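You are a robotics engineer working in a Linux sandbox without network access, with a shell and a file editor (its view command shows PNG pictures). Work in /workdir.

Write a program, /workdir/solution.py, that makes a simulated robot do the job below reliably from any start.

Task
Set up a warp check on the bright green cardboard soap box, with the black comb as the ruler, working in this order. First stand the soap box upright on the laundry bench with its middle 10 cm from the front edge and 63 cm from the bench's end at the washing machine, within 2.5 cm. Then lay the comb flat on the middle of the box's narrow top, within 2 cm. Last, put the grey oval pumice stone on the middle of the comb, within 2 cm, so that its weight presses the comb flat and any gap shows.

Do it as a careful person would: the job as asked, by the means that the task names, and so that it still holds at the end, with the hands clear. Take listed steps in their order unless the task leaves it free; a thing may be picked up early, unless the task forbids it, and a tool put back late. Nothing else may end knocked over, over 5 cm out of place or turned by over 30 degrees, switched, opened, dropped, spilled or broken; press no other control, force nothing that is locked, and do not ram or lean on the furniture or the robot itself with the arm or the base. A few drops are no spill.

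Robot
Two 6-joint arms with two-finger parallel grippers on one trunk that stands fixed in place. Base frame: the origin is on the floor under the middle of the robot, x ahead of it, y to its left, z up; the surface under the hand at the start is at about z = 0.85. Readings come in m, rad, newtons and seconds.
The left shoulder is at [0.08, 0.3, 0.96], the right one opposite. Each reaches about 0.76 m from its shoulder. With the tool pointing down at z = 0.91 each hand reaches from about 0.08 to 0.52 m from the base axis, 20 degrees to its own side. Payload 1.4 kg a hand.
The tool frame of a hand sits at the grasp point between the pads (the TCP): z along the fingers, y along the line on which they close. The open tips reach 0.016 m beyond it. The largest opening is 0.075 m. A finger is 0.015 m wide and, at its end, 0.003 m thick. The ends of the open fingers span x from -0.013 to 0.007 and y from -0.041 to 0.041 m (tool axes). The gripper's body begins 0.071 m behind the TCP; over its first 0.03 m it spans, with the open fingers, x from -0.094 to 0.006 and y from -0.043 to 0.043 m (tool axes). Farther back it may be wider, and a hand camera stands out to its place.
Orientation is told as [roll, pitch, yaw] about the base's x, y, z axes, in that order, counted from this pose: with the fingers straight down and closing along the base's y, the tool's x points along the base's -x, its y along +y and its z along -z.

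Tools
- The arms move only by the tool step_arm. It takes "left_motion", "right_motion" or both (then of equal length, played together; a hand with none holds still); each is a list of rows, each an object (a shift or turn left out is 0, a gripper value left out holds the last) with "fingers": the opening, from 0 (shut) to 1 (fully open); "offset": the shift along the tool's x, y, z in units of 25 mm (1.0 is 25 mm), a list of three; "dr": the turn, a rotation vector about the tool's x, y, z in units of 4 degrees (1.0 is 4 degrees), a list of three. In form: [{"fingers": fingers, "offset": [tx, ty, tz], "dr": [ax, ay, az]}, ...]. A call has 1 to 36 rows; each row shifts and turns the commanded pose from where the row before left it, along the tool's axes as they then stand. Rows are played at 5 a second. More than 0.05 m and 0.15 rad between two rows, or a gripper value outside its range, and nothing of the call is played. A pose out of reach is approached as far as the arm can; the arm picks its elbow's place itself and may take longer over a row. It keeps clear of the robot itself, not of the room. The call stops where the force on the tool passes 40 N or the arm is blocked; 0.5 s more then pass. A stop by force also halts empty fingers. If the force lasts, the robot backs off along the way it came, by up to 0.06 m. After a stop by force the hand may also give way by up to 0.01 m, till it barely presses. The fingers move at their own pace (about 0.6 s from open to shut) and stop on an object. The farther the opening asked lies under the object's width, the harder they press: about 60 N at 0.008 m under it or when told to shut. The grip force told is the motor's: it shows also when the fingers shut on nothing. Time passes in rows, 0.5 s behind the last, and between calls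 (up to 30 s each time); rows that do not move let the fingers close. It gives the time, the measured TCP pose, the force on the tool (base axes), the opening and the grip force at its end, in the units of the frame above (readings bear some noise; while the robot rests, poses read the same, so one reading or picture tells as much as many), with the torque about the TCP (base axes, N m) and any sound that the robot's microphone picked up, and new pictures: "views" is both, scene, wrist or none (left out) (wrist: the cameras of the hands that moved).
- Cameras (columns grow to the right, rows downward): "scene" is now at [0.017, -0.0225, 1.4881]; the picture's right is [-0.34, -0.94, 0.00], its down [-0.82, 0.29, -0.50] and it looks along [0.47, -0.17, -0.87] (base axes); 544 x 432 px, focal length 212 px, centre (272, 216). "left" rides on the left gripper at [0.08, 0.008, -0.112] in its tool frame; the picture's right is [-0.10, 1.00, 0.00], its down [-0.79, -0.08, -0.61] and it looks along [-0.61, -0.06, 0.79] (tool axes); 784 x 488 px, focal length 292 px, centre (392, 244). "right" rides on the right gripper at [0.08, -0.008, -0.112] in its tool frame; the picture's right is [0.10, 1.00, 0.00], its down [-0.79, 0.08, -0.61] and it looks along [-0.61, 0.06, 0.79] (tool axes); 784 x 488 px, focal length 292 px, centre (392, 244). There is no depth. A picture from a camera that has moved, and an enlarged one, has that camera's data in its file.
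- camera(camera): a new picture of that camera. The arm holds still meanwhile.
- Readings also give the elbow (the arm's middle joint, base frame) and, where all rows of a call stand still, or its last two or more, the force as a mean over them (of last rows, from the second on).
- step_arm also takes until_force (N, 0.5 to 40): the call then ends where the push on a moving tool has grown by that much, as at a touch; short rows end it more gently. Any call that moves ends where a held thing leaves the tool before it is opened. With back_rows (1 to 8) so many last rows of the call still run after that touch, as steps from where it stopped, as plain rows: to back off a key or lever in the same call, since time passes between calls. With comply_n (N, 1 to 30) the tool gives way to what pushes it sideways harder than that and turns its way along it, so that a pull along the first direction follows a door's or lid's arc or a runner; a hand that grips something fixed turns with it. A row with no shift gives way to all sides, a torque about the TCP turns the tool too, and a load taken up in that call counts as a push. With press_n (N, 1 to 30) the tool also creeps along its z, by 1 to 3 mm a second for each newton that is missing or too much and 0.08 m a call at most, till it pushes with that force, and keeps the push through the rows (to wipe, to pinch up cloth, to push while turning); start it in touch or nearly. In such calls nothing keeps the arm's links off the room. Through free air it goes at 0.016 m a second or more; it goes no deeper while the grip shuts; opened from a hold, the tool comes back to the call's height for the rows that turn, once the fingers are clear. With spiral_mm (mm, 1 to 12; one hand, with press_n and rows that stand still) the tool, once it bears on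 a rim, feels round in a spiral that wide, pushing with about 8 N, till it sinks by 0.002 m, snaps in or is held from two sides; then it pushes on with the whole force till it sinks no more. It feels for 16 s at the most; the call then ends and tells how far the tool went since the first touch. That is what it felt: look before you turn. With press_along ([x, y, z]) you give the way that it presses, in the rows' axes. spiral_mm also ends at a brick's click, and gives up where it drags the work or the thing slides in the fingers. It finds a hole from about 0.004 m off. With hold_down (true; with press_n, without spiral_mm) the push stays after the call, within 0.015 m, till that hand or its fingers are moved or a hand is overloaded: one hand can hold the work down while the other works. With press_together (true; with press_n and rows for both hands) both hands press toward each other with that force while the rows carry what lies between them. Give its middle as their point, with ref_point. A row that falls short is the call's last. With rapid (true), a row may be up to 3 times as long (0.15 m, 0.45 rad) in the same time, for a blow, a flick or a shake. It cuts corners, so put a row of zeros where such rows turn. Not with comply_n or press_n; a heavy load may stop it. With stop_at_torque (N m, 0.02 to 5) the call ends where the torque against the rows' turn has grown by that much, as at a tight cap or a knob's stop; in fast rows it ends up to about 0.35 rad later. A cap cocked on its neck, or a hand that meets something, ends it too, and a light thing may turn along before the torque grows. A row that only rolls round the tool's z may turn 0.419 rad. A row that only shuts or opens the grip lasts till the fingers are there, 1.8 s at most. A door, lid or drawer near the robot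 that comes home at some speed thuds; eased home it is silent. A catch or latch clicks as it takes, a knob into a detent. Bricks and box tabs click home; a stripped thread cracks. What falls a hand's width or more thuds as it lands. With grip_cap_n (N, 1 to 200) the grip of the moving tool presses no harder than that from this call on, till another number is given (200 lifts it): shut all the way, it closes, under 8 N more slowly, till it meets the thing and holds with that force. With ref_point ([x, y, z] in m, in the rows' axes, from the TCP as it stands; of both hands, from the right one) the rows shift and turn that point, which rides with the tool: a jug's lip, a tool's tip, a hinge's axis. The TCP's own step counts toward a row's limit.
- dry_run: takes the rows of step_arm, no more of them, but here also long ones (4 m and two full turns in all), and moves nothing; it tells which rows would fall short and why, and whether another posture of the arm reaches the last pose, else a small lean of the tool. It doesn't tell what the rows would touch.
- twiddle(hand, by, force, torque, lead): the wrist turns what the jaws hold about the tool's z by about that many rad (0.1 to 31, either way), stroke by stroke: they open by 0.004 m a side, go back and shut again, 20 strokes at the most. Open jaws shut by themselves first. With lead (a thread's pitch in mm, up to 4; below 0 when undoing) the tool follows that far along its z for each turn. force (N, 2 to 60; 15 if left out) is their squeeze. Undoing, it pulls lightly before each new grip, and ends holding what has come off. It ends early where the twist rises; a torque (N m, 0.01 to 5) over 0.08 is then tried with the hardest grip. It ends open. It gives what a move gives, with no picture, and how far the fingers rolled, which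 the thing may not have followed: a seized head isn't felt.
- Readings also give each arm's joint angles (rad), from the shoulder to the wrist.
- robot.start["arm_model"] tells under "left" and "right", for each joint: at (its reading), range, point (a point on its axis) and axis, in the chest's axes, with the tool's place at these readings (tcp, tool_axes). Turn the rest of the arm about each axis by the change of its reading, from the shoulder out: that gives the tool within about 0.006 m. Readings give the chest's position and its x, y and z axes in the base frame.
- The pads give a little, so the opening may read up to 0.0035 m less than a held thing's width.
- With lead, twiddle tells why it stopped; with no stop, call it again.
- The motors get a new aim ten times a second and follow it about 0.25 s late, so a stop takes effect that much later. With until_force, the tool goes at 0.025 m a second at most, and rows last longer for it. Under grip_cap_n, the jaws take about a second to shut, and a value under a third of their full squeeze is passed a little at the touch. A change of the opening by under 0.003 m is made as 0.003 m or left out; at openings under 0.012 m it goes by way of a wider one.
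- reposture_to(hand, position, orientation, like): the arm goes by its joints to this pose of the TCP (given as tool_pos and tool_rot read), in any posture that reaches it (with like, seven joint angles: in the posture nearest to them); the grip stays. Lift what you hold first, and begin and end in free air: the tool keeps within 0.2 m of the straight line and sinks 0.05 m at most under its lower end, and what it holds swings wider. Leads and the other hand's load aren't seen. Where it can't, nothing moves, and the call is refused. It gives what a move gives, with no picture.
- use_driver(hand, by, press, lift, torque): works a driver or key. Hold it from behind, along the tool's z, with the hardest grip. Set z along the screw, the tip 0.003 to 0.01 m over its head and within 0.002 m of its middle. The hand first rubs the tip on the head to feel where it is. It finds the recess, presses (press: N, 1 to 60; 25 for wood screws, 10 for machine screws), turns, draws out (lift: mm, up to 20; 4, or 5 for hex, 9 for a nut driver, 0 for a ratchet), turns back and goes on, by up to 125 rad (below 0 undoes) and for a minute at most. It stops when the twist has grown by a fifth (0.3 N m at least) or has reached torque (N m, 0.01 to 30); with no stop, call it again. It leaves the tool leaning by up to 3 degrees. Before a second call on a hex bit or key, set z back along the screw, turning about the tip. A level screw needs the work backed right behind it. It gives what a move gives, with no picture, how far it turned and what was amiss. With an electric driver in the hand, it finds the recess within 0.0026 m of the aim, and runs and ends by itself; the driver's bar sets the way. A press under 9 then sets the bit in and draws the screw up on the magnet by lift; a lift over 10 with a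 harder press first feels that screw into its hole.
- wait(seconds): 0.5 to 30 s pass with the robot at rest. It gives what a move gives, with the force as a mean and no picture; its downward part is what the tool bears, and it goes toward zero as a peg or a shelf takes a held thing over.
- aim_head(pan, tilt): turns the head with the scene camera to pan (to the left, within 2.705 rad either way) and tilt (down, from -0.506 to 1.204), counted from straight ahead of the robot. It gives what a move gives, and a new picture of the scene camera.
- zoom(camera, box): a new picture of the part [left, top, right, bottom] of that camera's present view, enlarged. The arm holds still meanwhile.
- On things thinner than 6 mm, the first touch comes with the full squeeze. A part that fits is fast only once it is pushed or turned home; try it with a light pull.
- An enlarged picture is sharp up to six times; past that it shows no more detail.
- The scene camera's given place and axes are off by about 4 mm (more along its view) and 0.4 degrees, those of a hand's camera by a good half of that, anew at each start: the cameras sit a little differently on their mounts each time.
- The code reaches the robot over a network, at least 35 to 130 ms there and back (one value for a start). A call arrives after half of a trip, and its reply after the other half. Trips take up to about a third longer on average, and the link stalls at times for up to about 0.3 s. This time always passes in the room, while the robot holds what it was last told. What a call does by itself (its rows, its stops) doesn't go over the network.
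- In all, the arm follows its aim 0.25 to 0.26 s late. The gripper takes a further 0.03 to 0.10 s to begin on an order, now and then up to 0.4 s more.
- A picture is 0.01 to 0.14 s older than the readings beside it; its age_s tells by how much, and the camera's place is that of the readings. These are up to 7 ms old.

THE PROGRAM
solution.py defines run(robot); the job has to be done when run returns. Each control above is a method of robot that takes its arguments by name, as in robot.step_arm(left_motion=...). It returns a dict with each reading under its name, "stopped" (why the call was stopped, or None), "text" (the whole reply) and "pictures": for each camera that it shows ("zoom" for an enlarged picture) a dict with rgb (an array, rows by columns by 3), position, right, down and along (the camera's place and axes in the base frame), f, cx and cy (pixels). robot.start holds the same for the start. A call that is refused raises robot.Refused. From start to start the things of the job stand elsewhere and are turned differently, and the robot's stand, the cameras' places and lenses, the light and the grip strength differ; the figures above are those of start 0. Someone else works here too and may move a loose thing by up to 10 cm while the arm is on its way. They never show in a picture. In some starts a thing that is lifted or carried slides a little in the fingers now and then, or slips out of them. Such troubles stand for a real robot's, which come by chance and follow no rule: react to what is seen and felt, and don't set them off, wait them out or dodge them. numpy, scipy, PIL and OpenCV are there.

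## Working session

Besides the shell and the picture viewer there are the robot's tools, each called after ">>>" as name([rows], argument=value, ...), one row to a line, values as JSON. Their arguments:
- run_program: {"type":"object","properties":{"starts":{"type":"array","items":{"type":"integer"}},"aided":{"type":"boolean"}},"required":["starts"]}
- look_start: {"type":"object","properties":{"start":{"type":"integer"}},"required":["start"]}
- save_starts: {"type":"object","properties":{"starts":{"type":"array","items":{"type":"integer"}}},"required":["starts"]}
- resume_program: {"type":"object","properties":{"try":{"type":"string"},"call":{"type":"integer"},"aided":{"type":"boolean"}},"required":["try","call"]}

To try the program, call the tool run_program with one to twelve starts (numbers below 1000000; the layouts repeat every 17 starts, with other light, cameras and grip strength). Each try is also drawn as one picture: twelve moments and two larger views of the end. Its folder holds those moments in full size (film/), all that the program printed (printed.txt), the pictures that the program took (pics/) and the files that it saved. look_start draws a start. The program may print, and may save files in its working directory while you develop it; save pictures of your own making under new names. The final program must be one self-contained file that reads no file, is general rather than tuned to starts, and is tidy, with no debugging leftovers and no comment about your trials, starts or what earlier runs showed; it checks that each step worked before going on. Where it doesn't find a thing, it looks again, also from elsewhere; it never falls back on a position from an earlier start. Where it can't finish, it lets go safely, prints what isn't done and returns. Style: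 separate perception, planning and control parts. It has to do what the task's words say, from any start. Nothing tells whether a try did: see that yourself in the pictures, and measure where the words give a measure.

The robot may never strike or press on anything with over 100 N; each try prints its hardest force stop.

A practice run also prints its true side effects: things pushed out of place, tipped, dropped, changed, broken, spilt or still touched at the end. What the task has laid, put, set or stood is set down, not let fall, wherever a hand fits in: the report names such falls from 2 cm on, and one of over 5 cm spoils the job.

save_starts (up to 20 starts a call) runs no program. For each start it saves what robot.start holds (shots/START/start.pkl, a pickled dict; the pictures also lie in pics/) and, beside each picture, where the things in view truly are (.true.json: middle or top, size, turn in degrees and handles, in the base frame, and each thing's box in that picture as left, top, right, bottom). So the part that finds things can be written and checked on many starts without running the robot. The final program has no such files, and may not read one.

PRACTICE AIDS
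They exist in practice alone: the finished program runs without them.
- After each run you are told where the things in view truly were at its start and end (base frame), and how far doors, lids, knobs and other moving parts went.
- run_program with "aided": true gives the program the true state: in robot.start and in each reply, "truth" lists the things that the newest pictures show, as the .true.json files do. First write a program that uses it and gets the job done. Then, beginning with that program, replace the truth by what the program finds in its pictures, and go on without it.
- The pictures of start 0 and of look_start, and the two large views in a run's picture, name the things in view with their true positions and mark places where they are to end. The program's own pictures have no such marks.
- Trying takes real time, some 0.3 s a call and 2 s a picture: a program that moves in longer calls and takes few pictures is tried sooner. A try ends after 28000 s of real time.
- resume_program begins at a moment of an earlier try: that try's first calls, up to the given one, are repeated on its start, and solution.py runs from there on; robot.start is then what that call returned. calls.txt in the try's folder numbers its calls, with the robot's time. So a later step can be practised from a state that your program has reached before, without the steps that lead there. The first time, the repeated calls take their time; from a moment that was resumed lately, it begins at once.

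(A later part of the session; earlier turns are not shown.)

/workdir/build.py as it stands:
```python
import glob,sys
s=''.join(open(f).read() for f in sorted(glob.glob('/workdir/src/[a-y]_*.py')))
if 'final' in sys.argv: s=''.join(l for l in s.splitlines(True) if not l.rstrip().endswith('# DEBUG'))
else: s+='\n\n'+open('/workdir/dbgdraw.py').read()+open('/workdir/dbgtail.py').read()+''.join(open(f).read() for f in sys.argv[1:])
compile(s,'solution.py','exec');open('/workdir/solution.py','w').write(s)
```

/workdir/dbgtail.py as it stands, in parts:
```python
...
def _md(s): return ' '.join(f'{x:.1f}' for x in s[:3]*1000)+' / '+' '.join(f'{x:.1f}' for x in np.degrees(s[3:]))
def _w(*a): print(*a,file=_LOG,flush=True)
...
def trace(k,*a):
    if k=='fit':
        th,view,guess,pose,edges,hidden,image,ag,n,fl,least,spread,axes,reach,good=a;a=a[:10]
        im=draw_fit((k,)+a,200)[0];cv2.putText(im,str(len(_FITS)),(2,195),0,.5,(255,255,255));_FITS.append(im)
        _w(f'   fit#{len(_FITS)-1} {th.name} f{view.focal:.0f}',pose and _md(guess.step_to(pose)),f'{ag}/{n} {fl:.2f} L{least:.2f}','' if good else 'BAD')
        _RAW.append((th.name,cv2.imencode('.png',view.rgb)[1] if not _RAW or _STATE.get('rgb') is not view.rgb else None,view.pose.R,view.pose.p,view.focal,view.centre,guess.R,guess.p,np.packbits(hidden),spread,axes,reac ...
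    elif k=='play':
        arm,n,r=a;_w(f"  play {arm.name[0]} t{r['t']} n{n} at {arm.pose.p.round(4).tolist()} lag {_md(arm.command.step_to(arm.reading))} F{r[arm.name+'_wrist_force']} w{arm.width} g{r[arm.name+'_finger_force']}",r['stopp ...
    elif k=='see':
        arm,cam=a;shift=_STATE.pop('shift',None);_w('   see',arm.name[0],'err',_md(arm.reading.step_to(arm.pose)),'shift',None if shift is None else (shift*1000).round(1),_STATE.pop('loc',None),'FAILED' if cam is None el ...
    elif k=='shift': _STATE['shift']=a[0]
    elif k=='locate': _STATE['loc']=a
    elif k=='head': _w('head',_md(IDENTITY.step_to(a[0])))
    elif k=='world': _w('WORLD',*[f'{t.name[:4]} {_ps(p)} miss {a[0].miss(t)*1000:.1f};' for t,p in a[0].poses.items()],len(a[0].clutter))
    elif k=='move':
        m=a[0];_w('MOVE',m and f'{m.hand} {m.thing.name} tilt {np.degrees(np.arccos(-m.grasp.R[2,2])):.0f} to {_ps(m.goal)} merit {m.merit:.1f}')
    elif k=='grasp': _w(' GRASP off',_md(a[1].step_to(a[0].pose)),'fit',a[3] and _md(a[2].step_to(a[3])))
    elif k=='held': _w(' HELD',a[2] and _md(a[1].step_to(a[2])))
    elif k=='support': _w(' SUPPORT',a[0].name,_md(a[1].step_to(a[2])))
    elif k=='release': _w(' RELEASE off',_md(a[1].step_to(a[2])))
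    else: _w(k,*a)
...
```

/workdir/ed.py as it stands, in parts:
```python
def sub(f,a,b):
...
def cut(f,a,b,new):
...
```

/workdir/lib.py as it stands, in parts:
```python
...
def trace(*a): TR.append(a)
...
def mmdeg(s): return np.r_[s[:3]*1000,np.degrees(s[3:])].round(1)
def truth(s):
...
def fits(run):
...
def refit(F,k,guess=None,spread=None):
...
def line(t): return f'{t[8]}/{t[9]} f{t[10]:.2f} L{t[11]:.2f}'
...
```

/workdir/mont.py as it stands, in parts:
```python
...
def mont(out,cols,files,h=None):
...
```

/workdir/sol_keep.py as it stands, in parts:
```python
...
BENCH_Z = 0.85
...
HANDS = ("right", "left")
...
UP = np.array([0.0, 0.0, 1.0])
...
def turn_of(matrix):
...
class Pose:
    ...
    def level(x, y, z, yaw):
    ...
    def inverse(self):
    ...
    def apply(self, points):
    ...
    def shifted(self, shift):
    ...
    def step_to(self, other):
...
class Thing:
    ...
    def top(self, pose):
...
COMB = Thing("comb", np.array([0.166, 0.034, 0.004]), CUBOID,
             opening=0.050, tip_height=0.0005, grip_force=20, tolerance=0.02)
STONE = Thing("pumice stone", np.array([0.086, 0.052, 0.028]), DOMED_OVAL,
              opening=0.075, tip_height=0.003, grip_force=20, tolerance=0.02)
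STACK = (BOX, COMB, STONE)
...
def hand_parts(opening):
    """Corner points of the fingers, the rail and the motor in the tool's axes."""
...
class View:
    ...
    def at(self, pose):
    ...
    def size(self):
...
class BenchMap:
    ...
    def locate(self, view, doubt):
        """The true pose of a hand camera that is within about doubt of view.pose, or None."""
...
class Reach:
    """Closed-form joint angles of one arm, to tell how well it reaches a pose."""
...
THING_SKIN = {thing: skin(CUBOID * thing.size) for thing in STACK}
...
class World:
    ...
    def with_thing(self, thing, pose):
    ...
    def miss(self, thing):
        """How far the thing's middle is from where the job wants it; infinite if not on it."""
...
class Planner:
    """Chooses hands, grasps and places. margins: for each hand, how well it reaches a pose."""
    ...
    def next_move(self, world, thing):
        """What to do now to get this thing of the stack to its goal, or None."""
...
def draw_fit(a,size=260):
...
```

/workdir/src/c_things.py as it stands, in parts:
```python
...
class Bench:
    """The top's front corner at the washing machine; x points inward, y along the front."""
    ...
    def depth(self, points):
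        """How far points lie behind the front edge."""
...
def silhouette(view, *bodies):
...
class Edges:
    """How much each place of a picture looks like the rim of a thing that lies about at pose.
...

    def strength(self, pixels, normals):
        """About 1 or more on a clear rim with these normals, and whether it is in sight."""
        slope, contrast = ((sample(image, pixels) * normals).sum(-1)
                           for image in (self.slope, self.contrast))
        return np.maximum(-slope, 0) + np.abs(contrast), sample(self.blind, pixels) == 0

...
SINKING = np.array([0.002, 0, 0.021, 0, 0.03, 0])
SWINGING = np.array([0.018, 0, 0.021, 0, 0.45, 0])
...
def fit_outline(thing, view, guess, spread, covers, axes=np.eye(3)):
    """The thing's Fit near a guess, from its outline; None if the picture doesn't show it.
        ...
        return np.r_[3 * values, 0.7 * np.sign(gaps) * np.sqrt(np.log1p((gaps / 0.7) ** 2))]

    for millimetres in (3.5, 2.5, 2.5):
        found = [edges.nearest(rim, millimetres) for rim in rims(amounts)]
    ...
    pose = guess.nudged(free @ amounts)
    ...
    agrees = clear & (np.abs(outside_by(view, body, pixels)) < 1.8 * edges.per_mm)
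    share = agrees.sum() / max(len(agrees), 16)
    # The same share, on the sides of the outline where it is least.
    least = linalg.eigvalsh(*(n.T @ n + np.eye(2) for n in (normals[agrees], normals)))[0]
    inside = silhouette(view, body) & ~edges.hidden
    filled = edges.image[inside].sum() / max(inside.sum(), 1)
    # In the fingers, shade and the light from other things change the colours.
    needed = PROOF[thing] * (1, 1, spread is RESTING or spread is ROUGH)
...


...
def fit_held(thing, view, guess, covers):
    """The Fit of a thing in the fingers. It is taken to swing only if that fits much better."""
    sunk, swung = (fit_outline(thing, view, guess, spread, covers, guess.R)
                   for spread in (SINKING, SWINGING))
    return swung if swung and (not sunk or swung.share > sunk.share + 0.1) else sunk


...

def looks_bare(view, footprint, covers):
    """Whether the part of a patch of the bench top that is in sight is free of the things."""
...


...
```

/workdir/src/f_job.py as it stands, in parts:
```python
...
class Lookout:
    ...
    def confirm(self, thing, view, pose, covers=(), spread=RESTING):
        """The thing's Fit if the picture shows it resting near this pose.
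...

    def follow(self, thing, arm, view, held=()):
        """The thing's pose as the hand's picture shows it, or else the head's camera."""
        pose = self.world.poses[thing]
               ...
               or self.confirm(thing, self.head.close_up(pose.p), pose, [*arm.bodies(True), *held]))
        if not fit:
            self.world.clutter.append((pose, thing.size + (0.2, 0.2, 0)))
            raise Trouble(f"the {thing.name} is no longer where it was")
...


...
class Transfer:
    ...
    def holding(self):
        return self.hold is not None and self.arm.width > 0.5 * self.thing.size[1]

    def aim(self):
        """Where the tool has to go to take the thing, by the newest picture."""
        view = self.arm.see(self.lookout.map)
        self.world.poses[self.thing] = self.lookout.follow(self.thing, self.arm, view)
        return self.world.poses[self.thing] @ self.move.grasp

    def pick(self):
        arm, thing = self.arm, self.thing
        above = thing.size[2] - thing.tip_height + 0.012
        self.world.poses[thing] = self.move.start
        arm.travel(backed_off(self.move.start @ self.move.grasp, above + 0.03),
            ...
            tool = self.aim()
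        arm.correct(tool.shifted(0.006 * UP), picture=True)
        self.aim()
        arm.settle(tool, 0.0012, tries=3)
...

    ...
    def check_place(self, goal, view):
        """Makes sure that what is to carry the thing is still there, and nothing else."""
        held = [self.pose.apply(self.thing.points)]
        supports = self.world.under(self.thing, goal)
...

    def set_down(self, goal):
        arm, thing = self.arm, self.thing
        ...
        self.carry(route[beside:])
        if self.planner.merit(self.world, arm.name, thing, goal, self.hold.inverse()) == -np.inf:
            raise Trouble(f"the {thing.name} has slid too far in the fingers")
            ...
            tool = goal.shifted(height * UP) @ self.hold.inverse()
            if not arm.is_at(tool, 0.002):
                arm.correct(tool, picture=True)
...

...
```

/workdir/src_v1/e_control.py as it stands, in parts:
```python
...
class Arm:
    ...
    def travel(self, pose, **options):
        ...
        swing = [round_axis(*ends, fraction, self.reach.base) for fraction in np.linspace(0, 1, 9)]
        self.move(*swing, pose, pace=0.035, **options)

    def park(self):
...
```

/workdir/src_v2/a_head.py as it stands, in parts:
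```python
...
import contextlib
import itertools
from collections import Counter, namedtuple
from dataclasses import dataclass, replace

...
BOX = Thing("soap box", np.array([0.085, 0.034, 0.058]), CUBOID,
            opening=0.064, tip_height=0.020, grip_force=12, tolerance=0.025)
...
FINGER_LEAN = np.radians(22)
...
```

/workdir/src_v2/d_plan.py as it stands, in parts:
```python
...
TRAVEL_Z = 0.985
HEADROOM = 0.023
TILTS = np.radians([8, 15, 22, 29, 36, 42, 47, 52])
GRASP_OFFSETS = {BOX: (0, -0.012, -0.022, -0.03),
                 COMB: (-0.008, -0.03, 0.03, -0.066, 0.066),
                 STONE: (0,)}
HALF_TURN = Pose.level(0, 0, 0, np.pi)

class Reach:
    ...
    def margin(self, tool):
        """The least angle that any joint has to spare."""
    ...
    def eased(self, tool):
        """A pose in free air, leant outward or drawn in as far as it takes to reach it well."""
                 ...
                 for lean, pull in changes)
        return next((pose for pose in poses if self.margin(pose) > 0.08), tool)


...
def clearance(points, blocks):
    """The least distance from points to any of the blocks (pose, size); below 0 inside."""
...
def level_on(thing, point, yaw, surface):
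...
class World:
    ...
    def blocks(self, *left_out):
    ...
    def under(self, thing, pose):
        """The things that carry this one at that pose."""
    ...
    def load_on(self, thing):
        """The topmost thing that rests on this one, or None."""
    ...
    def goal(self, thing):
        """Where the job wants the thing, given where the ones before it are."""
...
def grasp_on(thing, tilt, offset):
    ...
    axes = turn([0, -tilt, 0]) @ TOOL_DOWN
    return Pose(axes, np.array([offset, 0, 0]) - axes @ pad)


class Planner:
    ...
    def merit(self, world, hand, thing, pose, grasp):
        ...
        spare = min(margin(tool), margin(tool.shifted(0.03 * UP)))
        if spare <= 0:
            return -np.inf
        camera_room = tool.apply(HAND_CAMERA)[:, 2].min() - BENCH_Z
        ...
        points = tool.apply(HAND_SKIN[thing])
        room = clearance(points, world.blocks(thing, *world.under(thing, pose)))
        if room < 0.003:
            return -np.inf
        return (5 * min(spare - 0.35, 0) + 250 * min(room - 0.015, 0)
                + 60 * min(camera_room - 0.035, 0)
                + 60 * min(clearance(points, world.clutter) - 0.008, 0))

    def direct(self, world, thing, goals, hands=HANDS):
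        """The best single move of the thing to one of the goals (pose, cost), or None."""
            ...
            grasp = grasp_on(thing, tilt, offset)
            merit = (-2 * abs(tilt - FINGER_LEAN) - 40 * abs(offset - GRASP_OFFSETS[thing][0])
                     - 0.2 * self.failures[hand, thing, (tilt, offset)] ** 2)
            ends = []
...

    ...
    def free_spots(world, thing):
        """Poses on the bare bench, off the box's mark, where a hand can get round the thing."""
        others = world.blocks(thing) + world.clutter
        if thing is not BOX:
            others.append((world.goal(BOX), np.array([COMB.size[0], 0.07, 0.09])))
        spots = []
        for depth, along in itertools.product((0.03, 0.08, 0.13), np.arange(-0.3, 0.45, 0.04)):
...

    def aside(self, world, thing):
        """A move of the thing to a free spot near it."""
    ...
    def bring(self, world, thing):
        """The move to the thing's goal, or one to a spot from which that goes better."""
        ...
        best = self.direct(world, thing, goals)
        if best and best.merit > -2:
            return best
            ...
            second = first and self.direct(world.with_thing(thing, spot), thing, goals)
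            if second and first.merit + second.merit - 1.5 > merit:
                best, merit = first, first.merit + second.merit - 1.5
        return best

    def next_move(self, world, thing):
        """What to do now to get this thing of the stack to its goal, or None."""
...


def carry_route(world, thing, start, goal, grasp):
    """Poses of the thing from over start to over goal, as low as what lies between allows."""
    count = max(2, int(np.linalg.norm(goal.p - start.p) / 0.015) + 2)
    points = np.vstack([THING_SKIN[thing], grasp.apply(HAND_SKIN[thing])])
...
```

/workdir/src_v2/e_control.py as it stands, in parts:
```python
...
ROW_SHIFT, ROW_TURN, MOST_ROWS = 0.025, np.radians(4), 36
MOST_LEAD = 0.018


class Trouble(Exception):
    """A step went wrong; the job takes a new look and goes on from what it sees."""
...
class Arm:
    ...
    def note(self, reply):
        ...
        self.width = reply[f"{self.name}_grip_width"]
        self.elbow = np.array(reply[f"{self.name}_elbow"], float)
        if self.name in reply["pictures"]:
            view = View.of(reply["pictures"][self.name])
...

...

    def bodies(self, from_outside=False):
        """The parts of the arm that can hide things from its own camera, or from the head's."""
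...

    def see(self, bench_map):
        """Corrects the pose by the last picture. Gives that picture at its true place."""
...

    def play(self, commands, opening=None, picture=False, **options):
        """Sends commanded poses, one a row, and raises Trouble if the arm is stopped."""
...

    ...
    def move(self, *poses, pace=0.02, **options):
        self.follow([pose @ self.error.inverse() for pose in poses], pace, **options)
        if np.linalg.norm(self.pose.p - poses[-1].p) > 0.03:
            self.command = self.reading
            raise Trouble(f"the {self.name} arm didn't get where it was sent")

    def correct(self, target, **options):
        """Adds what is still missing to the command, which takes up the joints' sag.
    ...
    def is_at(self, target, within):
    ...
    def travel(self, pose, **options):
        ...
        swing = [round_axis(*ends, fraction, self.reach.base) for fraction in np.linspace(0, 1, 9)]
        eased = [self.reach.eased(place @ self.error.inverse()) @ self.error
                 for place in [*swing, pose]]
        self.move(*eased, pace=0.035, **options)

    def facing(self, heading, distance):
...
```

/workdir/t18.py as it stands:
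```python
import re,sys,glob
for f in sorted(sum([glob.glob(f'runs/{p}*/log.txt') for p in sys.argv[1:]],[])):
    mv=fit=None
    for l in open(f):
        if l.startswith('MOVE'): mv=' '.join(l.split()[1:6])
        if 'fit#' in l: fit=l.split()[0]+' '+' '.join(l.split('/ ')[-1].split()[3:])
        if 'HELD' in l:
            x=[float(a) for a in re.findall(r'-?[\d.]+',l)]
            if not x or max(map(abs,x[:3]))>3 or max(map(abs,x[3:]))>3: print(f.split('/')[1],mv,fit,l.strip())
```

View /workdir/v/a.png

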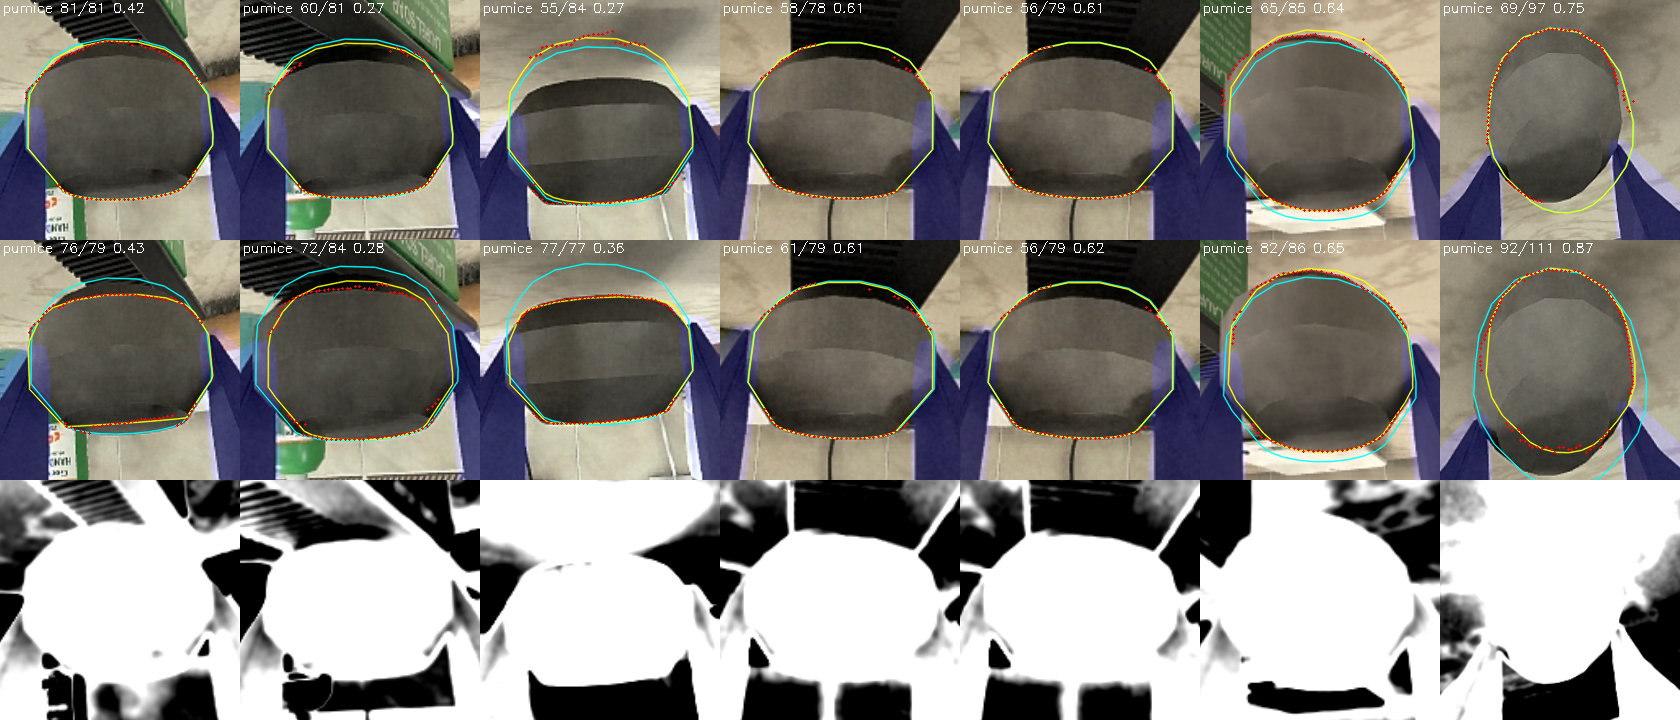

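```bash
cd /workdir && grep -h -A1 "f292.*BAD" runs/009*/log.txt | grep -B1 -E "fit#[0-9]+ [a-z ]+ f[0-9]{4}" | cut -c1-110; echo; grep -h -B1 SUPPORT runs/009*/log.txt | grep fit | awk '{print $(NF-2),$(NF-1),$NF}' | tr '\n' ';'
python3 - <<'E'
from ed import *
sub('c_things.py','''    """The Fit of a thing in the fingers. It is taken to swing only if that fits much better."""
    sunk, swung = (fit_outline(thing, view, guess, spread, covers, guess.R)
                   for spread in (SINKING, SWINGING))
    return swung if swung and (not sunk or swung.share > sunk.share + 0.1) else sunk
''','''    """The Fit of a thing in the fingers. It is taken to have swung only on strong evidence."""
    sunk = fit_outline(thing, view, guess, SINKING, covers, guess.R)
    if sunk and sunk.share > 0.88:
        return sunk
    swung = fit_outline(thing, view, guess, SWINGING, covers, guess.R)
    return swung if swung and swung.share > max(0.9, sunk.share + 0.1 if sunk else 0) else sunk
''')
sub('c_things.py','max(len(agrees), 16)','max(len(agrees), 48)')
# planner
sub('d_plan.py','''        if spare <= 0:
''','''        if spare < LEAST_MARGIN:
''')
sub('d_plan.py','''        return (5 * min(spare - 0.35, 0) + 250 * min(room - 0.015, 0)
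                + 60 * min(camera_room - 0.035, 0)
''','''        # From a flat hand the camera sees little of the bench, and a stone badly on the comb.
        flatness = max(np.arccos(-tool.R[2, 2]) - np.radians(30), 0)
        return (5 * min(spare - 0.35, 0) + 250 * min(room - 0.015, 0)
                + 60 * min(camera_room - 0.035, 0)
                - flatness * (15 if thing is STONE and supports else 1)
''')
sub('d_plan.py','''        room = clearance(points, world.blocks(thing, *world.under(thing, pose)))
''','''        supports = world.under(thing, pose)
        room = clearance(points, world.blocks(thing, *supports))
''')
sub('d_plan.py','''self.margin(pose) > 0.08), tool)''','''self.margin(pose) >= LEAST_MARGIN), tool)''')
sub('d_plan.py','HEADROOM = 0.023\n','HEADROOM = 0.023\nLEAST_MARGIN = 0.06\nRELAY_COST = 1.0\n')
sub('d_plan.py','best.merit > -2:','best.merit > -RELAY_COST:')
sub('d_plan.py','''            if second and first.merit + second.merit - 1.5 > merit:
                best, merit = first, first.merit + second.merit - 1.5
''','''            if second and first.merit + second.merit - RELAY_COST > merit:
                best, merit = first, first.merit + second.merit - RELAY_COST
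''')
# control
sub('e_control.py','''        eased = [self.reach.eased(place @ self.error.inverse()) @ self.error
                 for place in [*swing, pose]]
        self.move(*eased, pace=0.035, **options)
''','''        self.move(*swing, pose, pace=0.035, **options)
''')
sub('e_control.py','''        self.follow([pose @ self.error.inverse() for pose in poses], pace, **options)
        if np.linalg.norm(self.pose.p - poses[-1].p) > 0.03:
''','''        """Goes through poses in free air, as near to each as it reaches well."""
        self.follow([self.reach.eased(pose @ self.error.inverse()) for pose in poses], pace,
                    **options)
        if np.linalg.norm(self.reading.p - self.command.p) > 0.03:
''')
cut('e_control.py','''    def see(self, bench_map):''','''    def play(''','''    def doubt(self, reading):
        """How far off the pose may be at this reading, going by where it was last located."""
        if self.located_at is None:
            return MOST_DOUBT
        shift, swing = np.linalg.norm(self.located_at.step_to(reading).reshape(2, 3), axis=1)
        return min(0.0008 + 0.02 * shift + 0.012 * swing, MOST_DOUBT)

    def see(self, bench_map):
        """Corrects the pose by the last picture. Gives that picture at its true place."""
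        view, reading = self.shot
        mount = view.pose.shifted(np.median(self.camera_shifts or [np.zeros(3)], axis=0))
        for doubt in sorted({self.doubt(reading), MOST_DOUBT}):
            camera = bench_map.locate(view.at(reading @ self.error @ mount), doubt)
            if camera is not None:
                error = reading.inverse() @ camera @ mount.inverse()
                if np.linalg.norm(error.p) < 0.035 and np.linalg.norm(turn_of(error.R)) < 0.25:
                    self.error, self.located_at = error, reading
                    break
        trace("see", self, camera)  # DEBUG
        return view.at(reading @ self.error @ mount)

    def check_located(self):
        if self.doubt(self.reading) > 0.004:
            raise Trouble(f"the {self.name} hand's camera doesn't recognise the bench")

''')
sub('e_control.py','MOST_LEAD = 0.018\n','MOST_LEAD = 0.018\nMOST_DOUBT = 0.015\n')
sub('e_control.py','''        self.elbow = np.array(reply[f"{self.name}_elbow"], float)
''','''        self.squeeze = reply[f"{self.name}_finger_force"]
''')
cut('e_control.py','    def bodies(self, from_outside=False):','    def doubt(','''    def bodies(self):
        """The parts of the hand, which hide things from its camera."""
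        return [self.pose.apply(part) for part in hand_parts(self.width)]

''')
# job
cut('f_job.py','''        """The thing's pose as the hand's picture shows it, or else the head's camera."""''','''        if not fit:
            self.world.clutter''','''        """The thing's pose as the hand's picture shows it, if it is about where it was."""
        pose = self.world.poses[thing]
        fit = self.confirm(thing, view, pose, [*arm.bodies(), *held])
''')
sub('f_job.py','''        return self.hold is not None and self.arm.width > 0.5 * self.thing.size[1]
''','''        return (self.hold is not None and self.arm.squeeze > 2
                and self.arm.width > 0.5 * self.thing.size[1])
''')
sub('f_job.py','''        arm.correct(tool.shifted(0.006 * UP), picture=True)
''','''        arm.check_located()
        arm.correct(tool.shifted(0.006 * UP), picture=True)
''')
cut('f_job.py','''        if self.planner.merit(self.world, arm.name''','''            if not arm.is_at(tool, 0.002)''','''        arm.check_located()
        for height in (0.010, 0.004, 0, 0):
            grasp = self.hold.inverse()
            if self.planner.merit(self.world, arm.name, thing, goal, grasp) == -np.inf:
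                raise Trouble(f"the {thing.name} has slid too far in the fingers")
            tool = goal.shifted(height * UP) @ grasp
''')
E
python3 build.py; python3 t8.py | cut -c1-250 | sed -e 's/ h0.0[0-9]*//g' -e 's/ y0 / /g'; python3 t15.py 007_start2 007_start3 007_start4 007_start5| grep -v "soap box f1" | cut -c1-150
```

```text
   fit#53 pumice stone f292 2.6 -2.8 0.0 / 0.0 0.0 4.7 58/120 0.06 L0.34 BAD
   fit#54 pumice stone f1320 0.0 0.0 0.0 / 0.0 0.0 0.0 0/0 0.05 L1.00 BAD
--
   fit#59 pumice stone f292 -0.8 3.5 0.0 / 0.0 0.0 -5.9 38/120 0.18 L0.23 BAD
   fit#60 pumice stone f1288 -6.0 8.4 0.0 / 0.0 0.0 0.4 5/13 0.02 L0.34 BAD
--
   fit#73 comb f292 4.1 -0.6 0.0 / 0.0 0.0 0.6 42/61 0.92 L0.39 BAD
   fit#74 comb f1184 0.3 -1.2 0.0 / 0.0 0.0 -0.7 49/49 0.95 L1.00 
--
   fit#20 comb f292 0.0 0.0 0.0 / 0.0 0.0 0.0 0/120 0.00 L0.01 BAD
   fit#21 comb f1355 0.0 0.0 0.0 / 0.0 0.0 0.0 0/29 0.00 L0.04 BAD
--
   fit#34 pumice stone f292 2.5 -5.6 0.0 / 0.0 0.0 -3.0 67/120 0.51 L0.37 BAD
   fit#35 pumice stone f1206 -7.4 5.2 0.0 / 0.0 0.0 19.0 24/29 0.49 L0.73 
--
   fit#57 pumice stone f292 -16.3 -1.1 0.0 / 0.0 0.0 2.4 84/120 0.72 L0.60 BAD
   fit#58 pumice stone f1206 -0.2 0.1 0.0 / 0.0 0.0 1.1 56/56 0.93 L1.00 
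--
   fit#60 pumice stone f292 -7.3 -6.8 0.0 / 0.0 0.0 -3.5 77/120 0.69 L0.60 BAD
   fit#61 pumice stone f1195 11.2 2.5 0.0 / 0.0 0.0 6.0 27/30 0.96 L0.81 
--
   fit#59 comb f292 -0.0 1.0 0.0 / 0.0 0.0 0.2 53/84 0.92 L0.41 BAD
   fit#60 comb f1228 0.1 -0.8 0.0 / 0.0 0.0 -0.3 49/49 0.95 L1.00 

120/120 0.92 L1.00;51/77 0.92 L0.53;120/120 0.92 L1.00;60/87 0.91 L0.49;120/120 0.95 L1.00;39/53 0.93 L0.70;96/96 0.92 L1.00;49/49 0.95 L1.00;120/120 0.92 L1.00;74/98 0.80 L0.74;120/120 0.95 L1.00;81/110 0.80 L0.73;74/97 0.92 L0.74;120/120 0.94 L1.00;61/82 0.90 L0.65;112/112 0.93 L1.00;49/49 0.95 L1.00;0 r soap t42 [ 0.45 -0.15] m-1.1 | r comb t15 [ 0.45 -0.15] m-0.2 | l pumi t22 [ 0.42 -0.01] m0.0 | r pumi t22 [ 0.45 -0.15] m0.0 0.5
1 r soap t22 [ 0.45 -0.2 ] m0.0 | r comb t22 [ 0.45 -0.2 ] m0.0 | l pumi t29 [0.42 0.02] m-0.2 | r pumi t22 [ 0.45 -0.2 ] m0.0 0.2
2 r soap t22 [ 0.4  -0.15] m0.0 | r comb t22 [ 0.4  -0.15] m0.0 | l pumi t22 [ 0.37 -0.01] m0.0 | r pumi t22 [ 0.4  -0.15] m0.0 0.2
3 r soap t22 [ 0.45 -0.15] m-0.2 | r comb t22 [ 0.45 -0.15] m0.0 | l pumi t22 [ 0.42 -0.01] m0.0 | r pumi t22 [ 0.45 -0.15] m0.0 0.2
4 r soap t29 [ 0.45 -0.2 ] m-0.3 | r comb t22 [ 0.45 -0.2 ] m0.0 | l pumi t22 [0.42 0.02] m0.0 | r pumi t22 [ 0.45 -0.2 ] m0.0 0.2
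5 r soap t22 [ 0.45 -0.15] m0.0 | r comb t22 [ 0.45 -0.15] m0.0 | l pumi t22 [ 0.42 -0.01] m0.0 | r pumi t22 [ 0.45 -0.15] m0.0 0.2
6 r soap t22 [ 0.45 -0.15] m-0.0 | r comb t22 [ 0.45 -0.15] m0.0 | l pumi t22 [ 0.42 -0.01] m0.0 | r pumi t22 [ 0.45 -0.15] m0.0 0.2
7 r soap t22 [ 0.4 -0.1] m0.0 | r comb t22 [ 0.4 -0.1] m0.0 | l pumi t22 [ 0.37 -0.  ] m0.0 | r pumi t22 [ 0.4 -0.1] m0.0 0.2
8 r soap t36 [ 0.5  -0.15] m-0.7 | r comb t22 [ 0.5  -0.15] m0.0 | l pumi t22 [ 0.47 -0.01] m-0.1 | r pumi t22 [ 0.5  -0.15] m0.0 0.2
9 r soap t29 [ 0.45 -0.15] m-0.2 | r comb t22 [ 0.45 -0.15] m-1.7 | l pumi t22 [ 0.42 -0.01] m-0.0 | r pumi t22 [ 0.45 -0.15] m0.0 0.5
10 r soap t29 [ 0.4 -0.1] m-0.2 | r comb t22 [ 0.4 -0.1] m0.0 | l pumi t22 [ 0.37 -0.  ] m0.0 | r pumi t22 [ 0.4 -0.1] m0.0 0.2
11 r soap t36 [ 0.45 -0.15] m-0.7 | r comb t22 [ 0.45 -0.15] m0.0 | l pumi t22 [ 0.42 -0.01] m0.0 | r pumi t22 [ 0.45 -0.15] m0.0 0.2
12 r soap t42 [ 0.5 -0.2] m-1.1 | r comb t22 [ 0.5 -0.2] m0.0 | l pumi t22 [0.47 0.02] m0.0 | r pumi t29 [ 0.5 -0.2] m-0.2 0.6
13 r soap t42 [ 0.5  -0.15] m-1.1 | r comb t22 [ 0.5  -0.15] m0.0 | l pumi t22 [ 0.47 -0.01] m-0.1 | r pumi t22 [ 0.5  -0.15] m0.0 0.6
14 r soap t22 [ 0.45 -0.2 ] m0.0 | r comb t22 [ 0.45 -0.2 ] m0.0 | l pumi t22 [0.42 0.02] m0.0 | r pumi t22 [ 0.45 -0.2 ] m0.0 0.2
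15 r soap t36 [ 0.45 -0.1 ] m-0.9 | r comb t15 [ 0.45 -0.1 ] m-0.4 | l pumi t22 [ 0.42 -0.  ] m0.0 | r pumi t22 [ 0.45 -0.1 ] m0.0 0.2
16 r soap t22 [ 0.45 -0.15] m0.0 | r comb t22 [ 0.45 -0.15] m0.0 | l pumi t22 [ 0.42 -0.01] m0.0 | r pumi t22 [ 0.45 -0.15] m0.0 0.2
007_start2 1 pumice stone f1046 [-0.5 -3.5 -3.6] 90/120 f0.71 L0.63 OK | old -0.4 -2.3 0.0 / 0.0 0.0 -2.3 68/120 0.75 L0.51 BAD
007_start2 35 pumice stone f292 [-0.7 -0.9 -0.3] 117/120 f0.66 L0.95 OK | old -1.1 -1.3 0.0 / 0.0 0.0 -1.5 90/120 0.76 L0.63 
007_start2 40 pumice stone f1083 [-1.1 -3.  -4.1] 85/120 f0.68 L0.59 BAD | old 0.2 -2.1 0.0 / 0.0 0.0 -5.6 72/120 0.75 L0.52 
007_start2 41 pumice stone f1212 [-5.   4.3  0.9] 55/120 f0.57 L0.39 BAD | old 4.8 0.9 0.0 / 0.0 0.0 87.1 115/120 0.90 L0.93 
007_start2 48 pumice stone f292 [0.1 0.4 0.7] 116/120 f0.62 L0.93 OK | old 1.7 0.3 0.0 / 0.0 0.0 2.8 103/120 0.70 L0.77 BAD
007_start3 60 comb f292 [0.1 0.7 1.2] 74/104 f0.90 L0.65 OK | old -0.1 0.5 0.0 / 0.0 0.0 0.9 73/95 0.88 L0.76 
007_start4 5 comb f292 [ 1.2 -0.6  0. ] 80/120 f0.70 L0.06 BAD | old 26.2 -0.5 0.0 / 0.0 0.0 0.0 111/120 0.92 L0.75 
007_start5 2 pumice stone f1267 [-1.4 -2.7 -0.3] 92/120 f0.75 L0.66 OK | old 0.0 -2.6 0.0 / 0.0 0.0 2.3 66/120 0.77 L0.52 BAD
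007_start5 59 comb f292 [0.  0.5 1.1] 82/106 f0.91 L0.75 OK | old 0.0 0.5 0.0 / 0.0 0.0 1.0 87/107 0.90 L0.80 
```

```bash
cd /workdir && grep -l "42/61 0.92 L0.39\|53/84 0.92 L0.41\|60/87 0.91 L0.49" runs/009*/log.txt | xargs grep -H "42/61 0.92 L0.39\|53/84 0.92 L0.41\|60/87 0.91 L0.49" | cut -c1-70; cat > t22.py <<'E'
from lib import *
ims=[];ls=[]
for f in sorted(glob.glob('runs/009*/log.txt')):
    run=f.split('/')[1];F=fits(run)
    for k,(th,v,g,h,sp,axes,cov) in enumerate(F):
        if th is COMB and v.focal<300 and sp[0]==.015 and g.p[2]>.9:
            r,t=refit(F,k);print(run,k,mmdeg(g.step_to(t[4]))[[0,1,5]],line(t),bool(r));o,l=draw_fit(t[:11],380);ims.append(o);ls.append(l)
mont('v/a.png',4,[ims[i] for i in (0,1,2,-1)]+[ls[i] for i in (0,1,2,-1)])
E
python3 t22.py
```

```text
runs/009_start11/log.txt:   fit#53 comb f292 -0.0 0.2 0.0 / 0.0 0.0 1.
runs/009_start14/log.txt:   fit#73 comb f292 4.1 -0.6 0.0 / 0.0 0.0 0.
runs/009_start9/log.txt:   fit#59 comb f292 -0.0 1.0 0.0 / 0.0 0.0 0.2
009_start10 41 [-3.2  1.1 -0.7] 52/78 f0.92 L0.53 True
009_start11 53 [-0.   0.2  1.5] 60/87 f0.91 L0.49 True
009_start13 67 [-4.4 -0.5  0.5] 40/54 f0.93 L0.73 True
009_start14 73 [ 2.6  0.7 -0.7] 42/61 f0.92 L0.41 False
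009_start15 48 [-0.   1.1  1.8] 75/98 f0.80 L0.75 True
009_start6 42 [-0.   0.3  1.3] 80/110 f0.80 L0.72 True
009_start6 78 [-0.1  0.7  1.3] 74/97 f0.91 L0.74 True
009_start8 59 [-0.   0.6  1.3] 61/82 f0.90 L0.65 True
009_start9 59 [-0.   1.   0.2] 53/84 f0.92 L0.41 False
```

View /workdir/v/a.png

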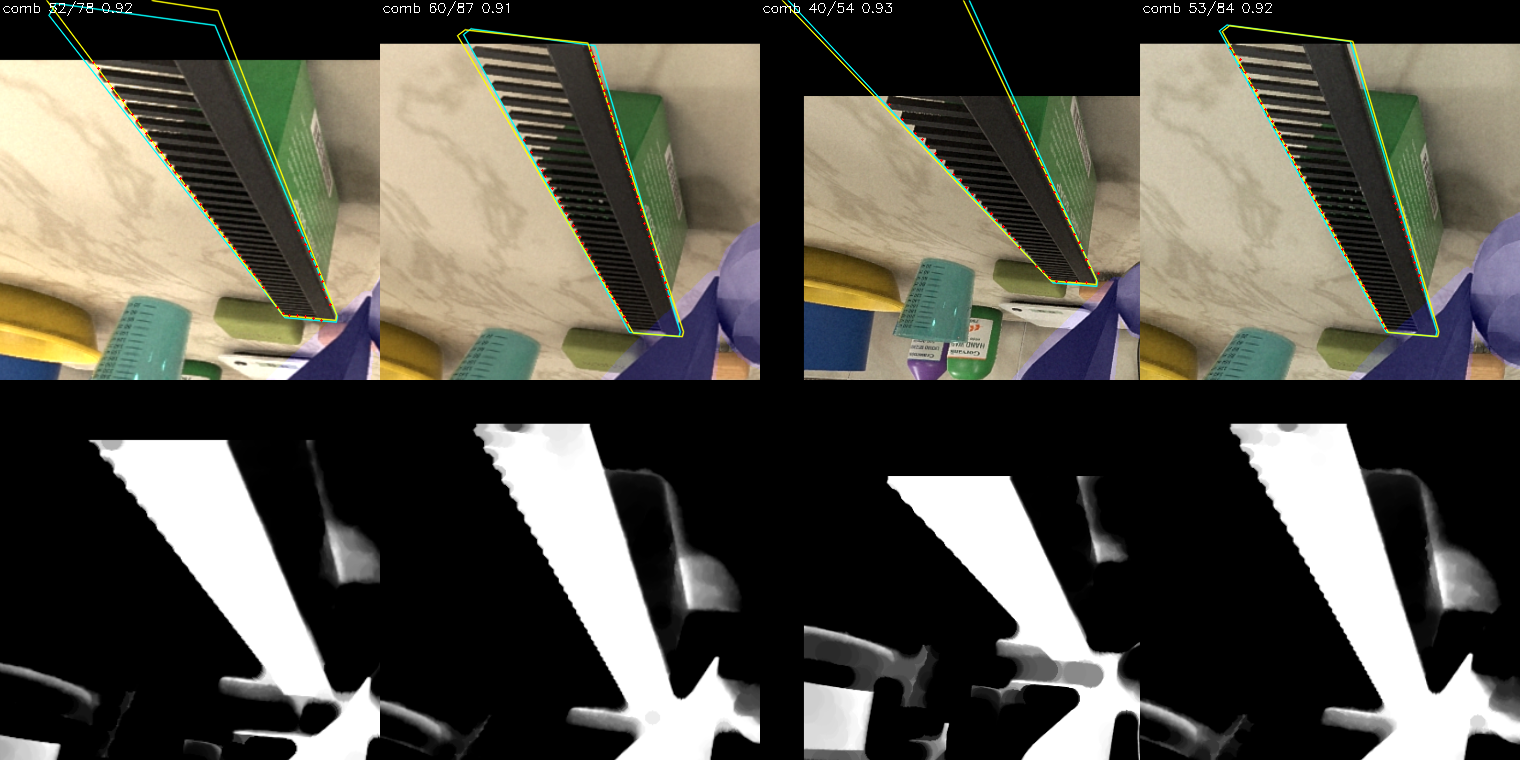

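```bash
cd /workdir && python3 - <<'E'
from ed import *
sub('c_things.py','''    inside = silhouette(view, body) & ~edges.hidden
    filled = edges.image[inside].sum() / max(inside.sum(), 1)
''','''    filled = edges.filled(body)
''')
sub('c_things.py','''    def strength(self, pixels, normals):''','''    def filled(self, points):
        """The mean likeness within the part of a body's outline that is in sight."""
        inside = silhouette(self.view, points) & ~self.hidden
        return self.image[inside].sum() / max(inside.sum(), 1)

    def strength(self, pixels, normals):''')
sub('c_things.py','''def looks_bare(view''','''def still_there(thing, view, pose, covers):
    filled = Edges(thing, view, pose, covers).filled(pose.apply(thing.points))
    trace("support", thing.name, filled)  # DEBUG
    return filled > 0.65


def looks_bare(view''')
cut('f_job.py','''    def follow(self, thing, arm, view, held=()):''','''

# =====''','')
cut('f_job.py','''        view = self.arm.see(self.lookout.map)
        self.world.poses[self.thing] = self.lookout.follow''','''    def pick(self):''','''        view = self.arm.see(self.lookout.map)
        fit = self.lookout.confirm(self.thing, view, self.world.poses[self.thing], self.arm.bodies())
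        if not fit:
            raise Trouble(f"the {self.thing.name} is no longer where it was")
        self.world.poses[self.thing] = fit.pose
        return fit.pose @ self.move.grasp

''')
cut('f_job.py','''        held = [self.pose.apply(self.thing.points)]''','''    def set_down(''','''        covers = [*self.arm.bodies(), self.pose.apply(self.thing.points)]
        support = max(self.world.under(self.thing, goal), key=STACK.index, default=None)
        if support:
            if not still_there(support, view, self.world.poses[support], covers):
                self.world.clutter.append((self.world.poses[support], support.size + (0.2, 0.2, 0)))
                raise Trouble(f"the {support.name} has moved")
        elif not looks_bare(view, goal.apply(self.thing.points) * (1, 1, 0) + BENCH_Z * UP, covers):
            self.world.clutter.append((goal, self.thing.size + (0.1, 0.1, 0)))
            raise Trouble(f"something lies where the {self.thing.name} is to go")

''')
s=open('dbgtail.py').read().replace("_w(' SUPPORT',a[0].name,_md(a[1].step_to(a[2])))","_w(' SUPPORT',a[0],round(float(a[1]),2))");open('dbgtail.py','w').write(s)
E
python3 build.py && sed -n '/^class Lookout/,/^class Transfer/p' src/f_job.py | tail -32
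cat > t23.py <<'E'
from lib import *
# planner Monte Carlo: one thing is displaced by 5..10 cm just before it is taken
rng=np.random.default_rng(int(sys.argv[1]));N=int(sys.argv[2])
CL={'olive soap bar':(.09,.055,.03),'stain brush':(.09,.04,.035),'dosing cup':(.075,.075,.098),'rechargeable battery':(.05,.014,.014),'reading glasses':(.04,.14,.02),'bangle':(.07,.07,.008),'finger ring':(.02,.02,.008)}
REL={'olive soap bar':(-.05,-.235),'stain brush':(-.055,-.125),'dosing cup':(-.03,-.355),'b1':(-.06,-.031),'b2':(-.045,.049),'reading glasses':(-.045,.375),'bangle':(-.04,.225),'finger ring':(-.07,.145)}
SZ={'olive soap bar':(.055,.09,.03),'stain brush':(.04,.09,.035),'dosing cup':(.075,.075,.098),'b1':(.05,.014,.014),'b2':(.05,.014,.014),'reading glasses':(.04,.14,.02),'bangle':(.07,.07,.008),'finger ring':(.02,.02,.008)}
def setup(s):
    r=pickle.load(open(f'shots/{s}/start.pkl','rb'));T=truth(s)
    R={h:Reach(r['arm_model'][h],np.array(r['chest position'])) for h in HANDS};top=T['laundry bench']['top']
    cl=[(Pose.level(top[0]+REL[n][0],top[1]+REL[n][1],.85+SZ[n][2]/2,0),np.array(SZ[n])) for n in REL]
    return Planner({h:R[h].margin for h in HANDS}),World(Bench(Pose.level(top[0]-.37,top[1]-.775,.85,0)),{t:Pose(np.eye(3),np.array(T[t.name]['centre'])) for t in STACK},cl)
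if __name__=='__main__':
  bad=0;low=0
  for i in range(N):
    s=i%17;P,w=setup(s);victim=STACK[rng.integers(3)];skip=rng.integers(2) if victim is STONE else 0;o=[];moved=None
    for k in range(9):
        th=next((x for x in STACK if w.miss(x)>.01),None)
        if th is None: break
        m=P.next_move(w,th)
        if m is None: o.append('NONE');break
        if m.thing is victim and moved is None:
            if skip: skip-=1
            else:
                for _ in range(200):
                    a=rng.uniform(0,6.283);p=w.poses[victim].shifted(rng.uniform(.05,.1)*np.array([np.cos(a),np.sin(a),0]))
                    if clearance(p.apply(THING_SKIN[victim]),w.blocks(victim)+w.clutter)>float(sys.argv[3]) and w.bench.depth(p.p)>.03: break
                moved=p;w=w.with_thing(victim,p);o.append(f'<{victim.name[:4]}->{p.p[:2].round(3)}>');continue
        o.append(f"{m.hand[0]} {m.thing.name[:4]} t{np.degrees(m.style[0]):.0f} {m.goal.p[:2].round(2)} m{m.merit:.1f}");w=w.with_thing(m.thing,m.goal)
        if m.merit<-4: low+=1
    if o[-1]=='NONE' or k==8: bad+=1;print(s,' | '.join(o[-3:]),{t.name[:4]:p.p[:2].round(2).tolist() for t,p in w.poses.items()})
  print(bad,low,N)
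E
time python3 t23.py 0 204 0.01
```

```text
                       opening=MAX_OPENING, picture=True)
            view, covers = arm.see(self.map), arm.bodies()
            arm.park()
            fit = best_fit(self.confirm(thing, view, guess, covers, ROUGH) for guess in
                           guesses + search(thing, view, self.world.bench, covers)[:4])
            if fit:
                return fit
        return None

    def look(self):
        """Finds the things afresh, from the top of the stack down, with the hands clear."""
        self.clear_hands()
        world = self.world
        overview = self.head.zoom(Grid(0.28, 0.8, -0.56, 0.5).corners())
        for thing in STACK[::-1]:
            guesses = world.likely_poses(thing)
            world.poses.pop(thing, None)
            fit = self.find_by_head(thing, overview, guesses) or self.find_by_hand(thing, guesses)
            if fit:
                world.poses[thing] = fit.pose
        known = [pose.apply(thing.points) for thing, pose in world.poses.items()]
        world.clutter = find_clutter(overview, world.bench, known)
        trace("world", world)  # DEBUG



# ======================================================================================
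# The job: moving one thing
# ======================================================================================


class Transfer:
8 l pumi t22 [ 0.47 -0.01] m-0.1 | <pumi->[ 0.487 -0.083]> | NONE {'soap': [0.5, -0.15], 'comb': [0.5, -0.15], 'pumi': [0.49, -0.08]}
10 l pumi t22 [ 0.37 -0.  ] m0.0 | <pumi->[ 0.417 -0.032]> | NONE {'soap': [0.4, -0.1], 'comb': [0.4, -0.1], 'pumi': [0.42, -0.03]}
5 l pumi t22 [ 0.42 -0.01] m0.0 | <pumi->[ 0.445 -0.086]> | NONE {'soap': [0.45, -0.15], 'comb': [0.45, -0.15], 'pumi': [0.45, -0.09]}
3 1 204
real	1m57.419s
user	1m54.426s
sys	0m0.364s
```

```bash
cd /workdir && python3 - <<'E'
from ed import *
cut('d_plan.py','GRASP_OFFSETS = {','HALF_TURN','''# Where a thing may be taken: along it and above the usual place. The first is the best.
GRASP_OFFSETS = {BOX: ((0, 0), (-0.012, 0), (-0.022, 0), (-0.03, 0), (0, 0.016)),
                 COMB: ((-0.008, 0), (-0.03, 0), (0.03, 0), (-0.066, 0), (0.066, 0)),
                 STONE: ((0, 0),)}
''')
sub('d_plan.py','np.array([offset, 0, 0]) - axes @ pad','np.array([offset[0], 0, offset[1]]) - axes @ pad')
sub('d_plan.py','''            merit = (-2 * abs(tilt - FINGER_LEAN) - 40 * abs(offset - GRASP_OFFSETS[thing][0])
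''','''            merit = (-2 * abs(tilt - FINGER_LEAN) - 40 * math.dist(offset, GRASP_OFFSETS[thing][0])
''')
sub('a_head.py','import itertools\n','import itertools\nimport math\n')
cut('d_plan.py','    def next_move(self, world, thing):','''

def carry_route''','''    def can_take(self, world, thing):
        return self.direct(world, thing, [(world.poses[thing], 0)]) is not None

    def in_the_way(self, world, thing, other):
        """Whether the other would be hit, or be hemmed in, by the thing at its goal."""
        goal = world.goal(thing)
        if clearance(goal.apply(THING_SKIN[thing]), [(world.poses[other], other.size)]) < 0.025:
            return True
        return (not self.can_take(world.with_thing(thing, goal), other)
                and self.can_take(replace(world, poses={other: world.poses[other]}), other))

    def make_room(self, world, thing):
        """A move that takes away what lies on the thing or keeps the hand from it, or None."""
        points = world.poses[thing].apply(THING_SKIN[thing])
        gaps = {other: clearance(points, [(pose, other.size)])
                for other, pose in world.poses.items() if other is not thing}
        moves = (self.aside(world, world.load_on(other) or other)
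                 for other in sorted(gaps, key=gaps.get) if gaps[other] < 0.07)
        return next(filter(None, moves), None)

    def next_move(self, world, thing):
        """What to do now to get this thing of the stack to its goal, or None."""
        if world.load_on(thing):
            return self.aside(world, world.load_on(thing))
        for other in STACK[:STACK.index(thing):-1]:
            if other in world.poses and self.in_the_way(world, thing, other):
                return self.aside(world, world.load_on(other) or other) or self.make_room(world, other)
        return self.bring(world, thing) or self.make_room(world, thing)
''')
sub('d_plan.py','''        """Poses on the bare bench, off the box's mark, where a hand can get round the thing."""
        others = world.blocks(thing) + world.clutter
        if thing is not BOX:
            others.append((world.goal(BOX), np.array([COMB.size[0], 0.07, 0.09])))
''','''        """Poses on the bare bench, off the box's mark, where a hand can get round the thing."""
        others = [*world.blocks(thing), *world.clutter,
                  (world.goal(BOX), np.array([COMB.size[0], 0.1, 0.09]))]
''')
sub('f_job.py','''        trace("world", world)  # DEBUG



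''','''        trace("world", world)  # DEBUG


''')
E
cat > t24.py <<'E'
from t23 import *
# things lying next to the stack (after a fall), any yaw
bad=0
for i in range(N):
    s=i%17;P,w=setup(s);victim=STACK[1+rng.integers(2)]
    for th in STACK[:STACK.index(victim)]: w=w.with_thing(th,w.goal(th))
    while True:
        m=w.bench.mark;p=level_on(victim,m+np.r_[rng.uniform(-.06,.12),rng.uniform(-.12,.12),0],rng.normal(0,float(sys.argv[3])),BENCH_Z)
        if clearance(p.apply(THING_SKIN[victim]),w.blocks(victim)+w.clutter)>0.001: break
    w=w.with_thing(victim,p);o=[];t0=time.time();worst=0
    for k in range(14):
        th=next((x for x in STACK if w.miss(x)>.01),None)
        if th is None: break
        m=P.next_move(w,th)
        if m is None: o.append('NONE');break
        o.append(f"{m.hand[0]}{m.thing.name[:1]}"+('' if m.merit>-3 else f'({m.merit:.0f})'));w=w.with_thing(m.thing,m.goal)
    f=o[-1]=='NONE' or k==13;bad+=f
    if f or len(o)>4: print(s,victim.name[:4],((p.p-w.bench.mark)*1000)[:2].round(),round(np.degrees(p.yaw)),*o,f'{time.time()-t0:.0f}s','FAIL' if f else '')
print(bad,N)
E
time python3 t24.py 1 60 0.25
```

```text
1 pumi [-13.  60.] -4 rc rs(-3) rp(-4) rs rc rp 0s 
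5 pumi [ 47. -58.] -14 rc rs rp rs rc rp 0s 
6 pumi [32. 61.] -7 rc rs rp(-3) rs rc rp 0s 
15 pumi [-22.  80.] 13 rc rs rp rs rc rp 0s 
15 pumi [-9. 60.] 9 rc rs(-3) lp rs rc lp rp 1s 
4 pumi [-34.  52.] -5 rc rs(-3) rp rs rc rp 0s 
10 pumi [73. 36.] -22 rc rs rp rs rc rp 1s 
5 pumi [ 52. -60.] 5 rc rs rp rs rc rp 0s 
0 60
real	0m22.616s
user	0m22.208s
sys	0m0.199s
```

```bash
cd /workdir && python3 build.py; cat > chk.sh <<'E'
#!/bin/bash
# per run: setbacks, failed locates, bad hand fits, big in-hand changes
for d in runs/$1*; do echo "$(basename $d) moves $(grep -c ^MOVE $d/log.txt) locfail $(grep -c FAILED $d/log.txt) heldNone $(grep -c 'HELD None' $d/log.txt) handsearch $(grep -A1 '^search' $d/log.txt | grep -c f292) sup $(grep SUPPORT $d/log.txt | awk '{print $NF}' | tr '\n' ' ') rel $(grep RELEASE $d/log.txt | awk '{print $5}' | tr '\n' ' ')"; done; python3 t18.py $1
E
chmod +x chk.sh
```

```text
(no output)
```

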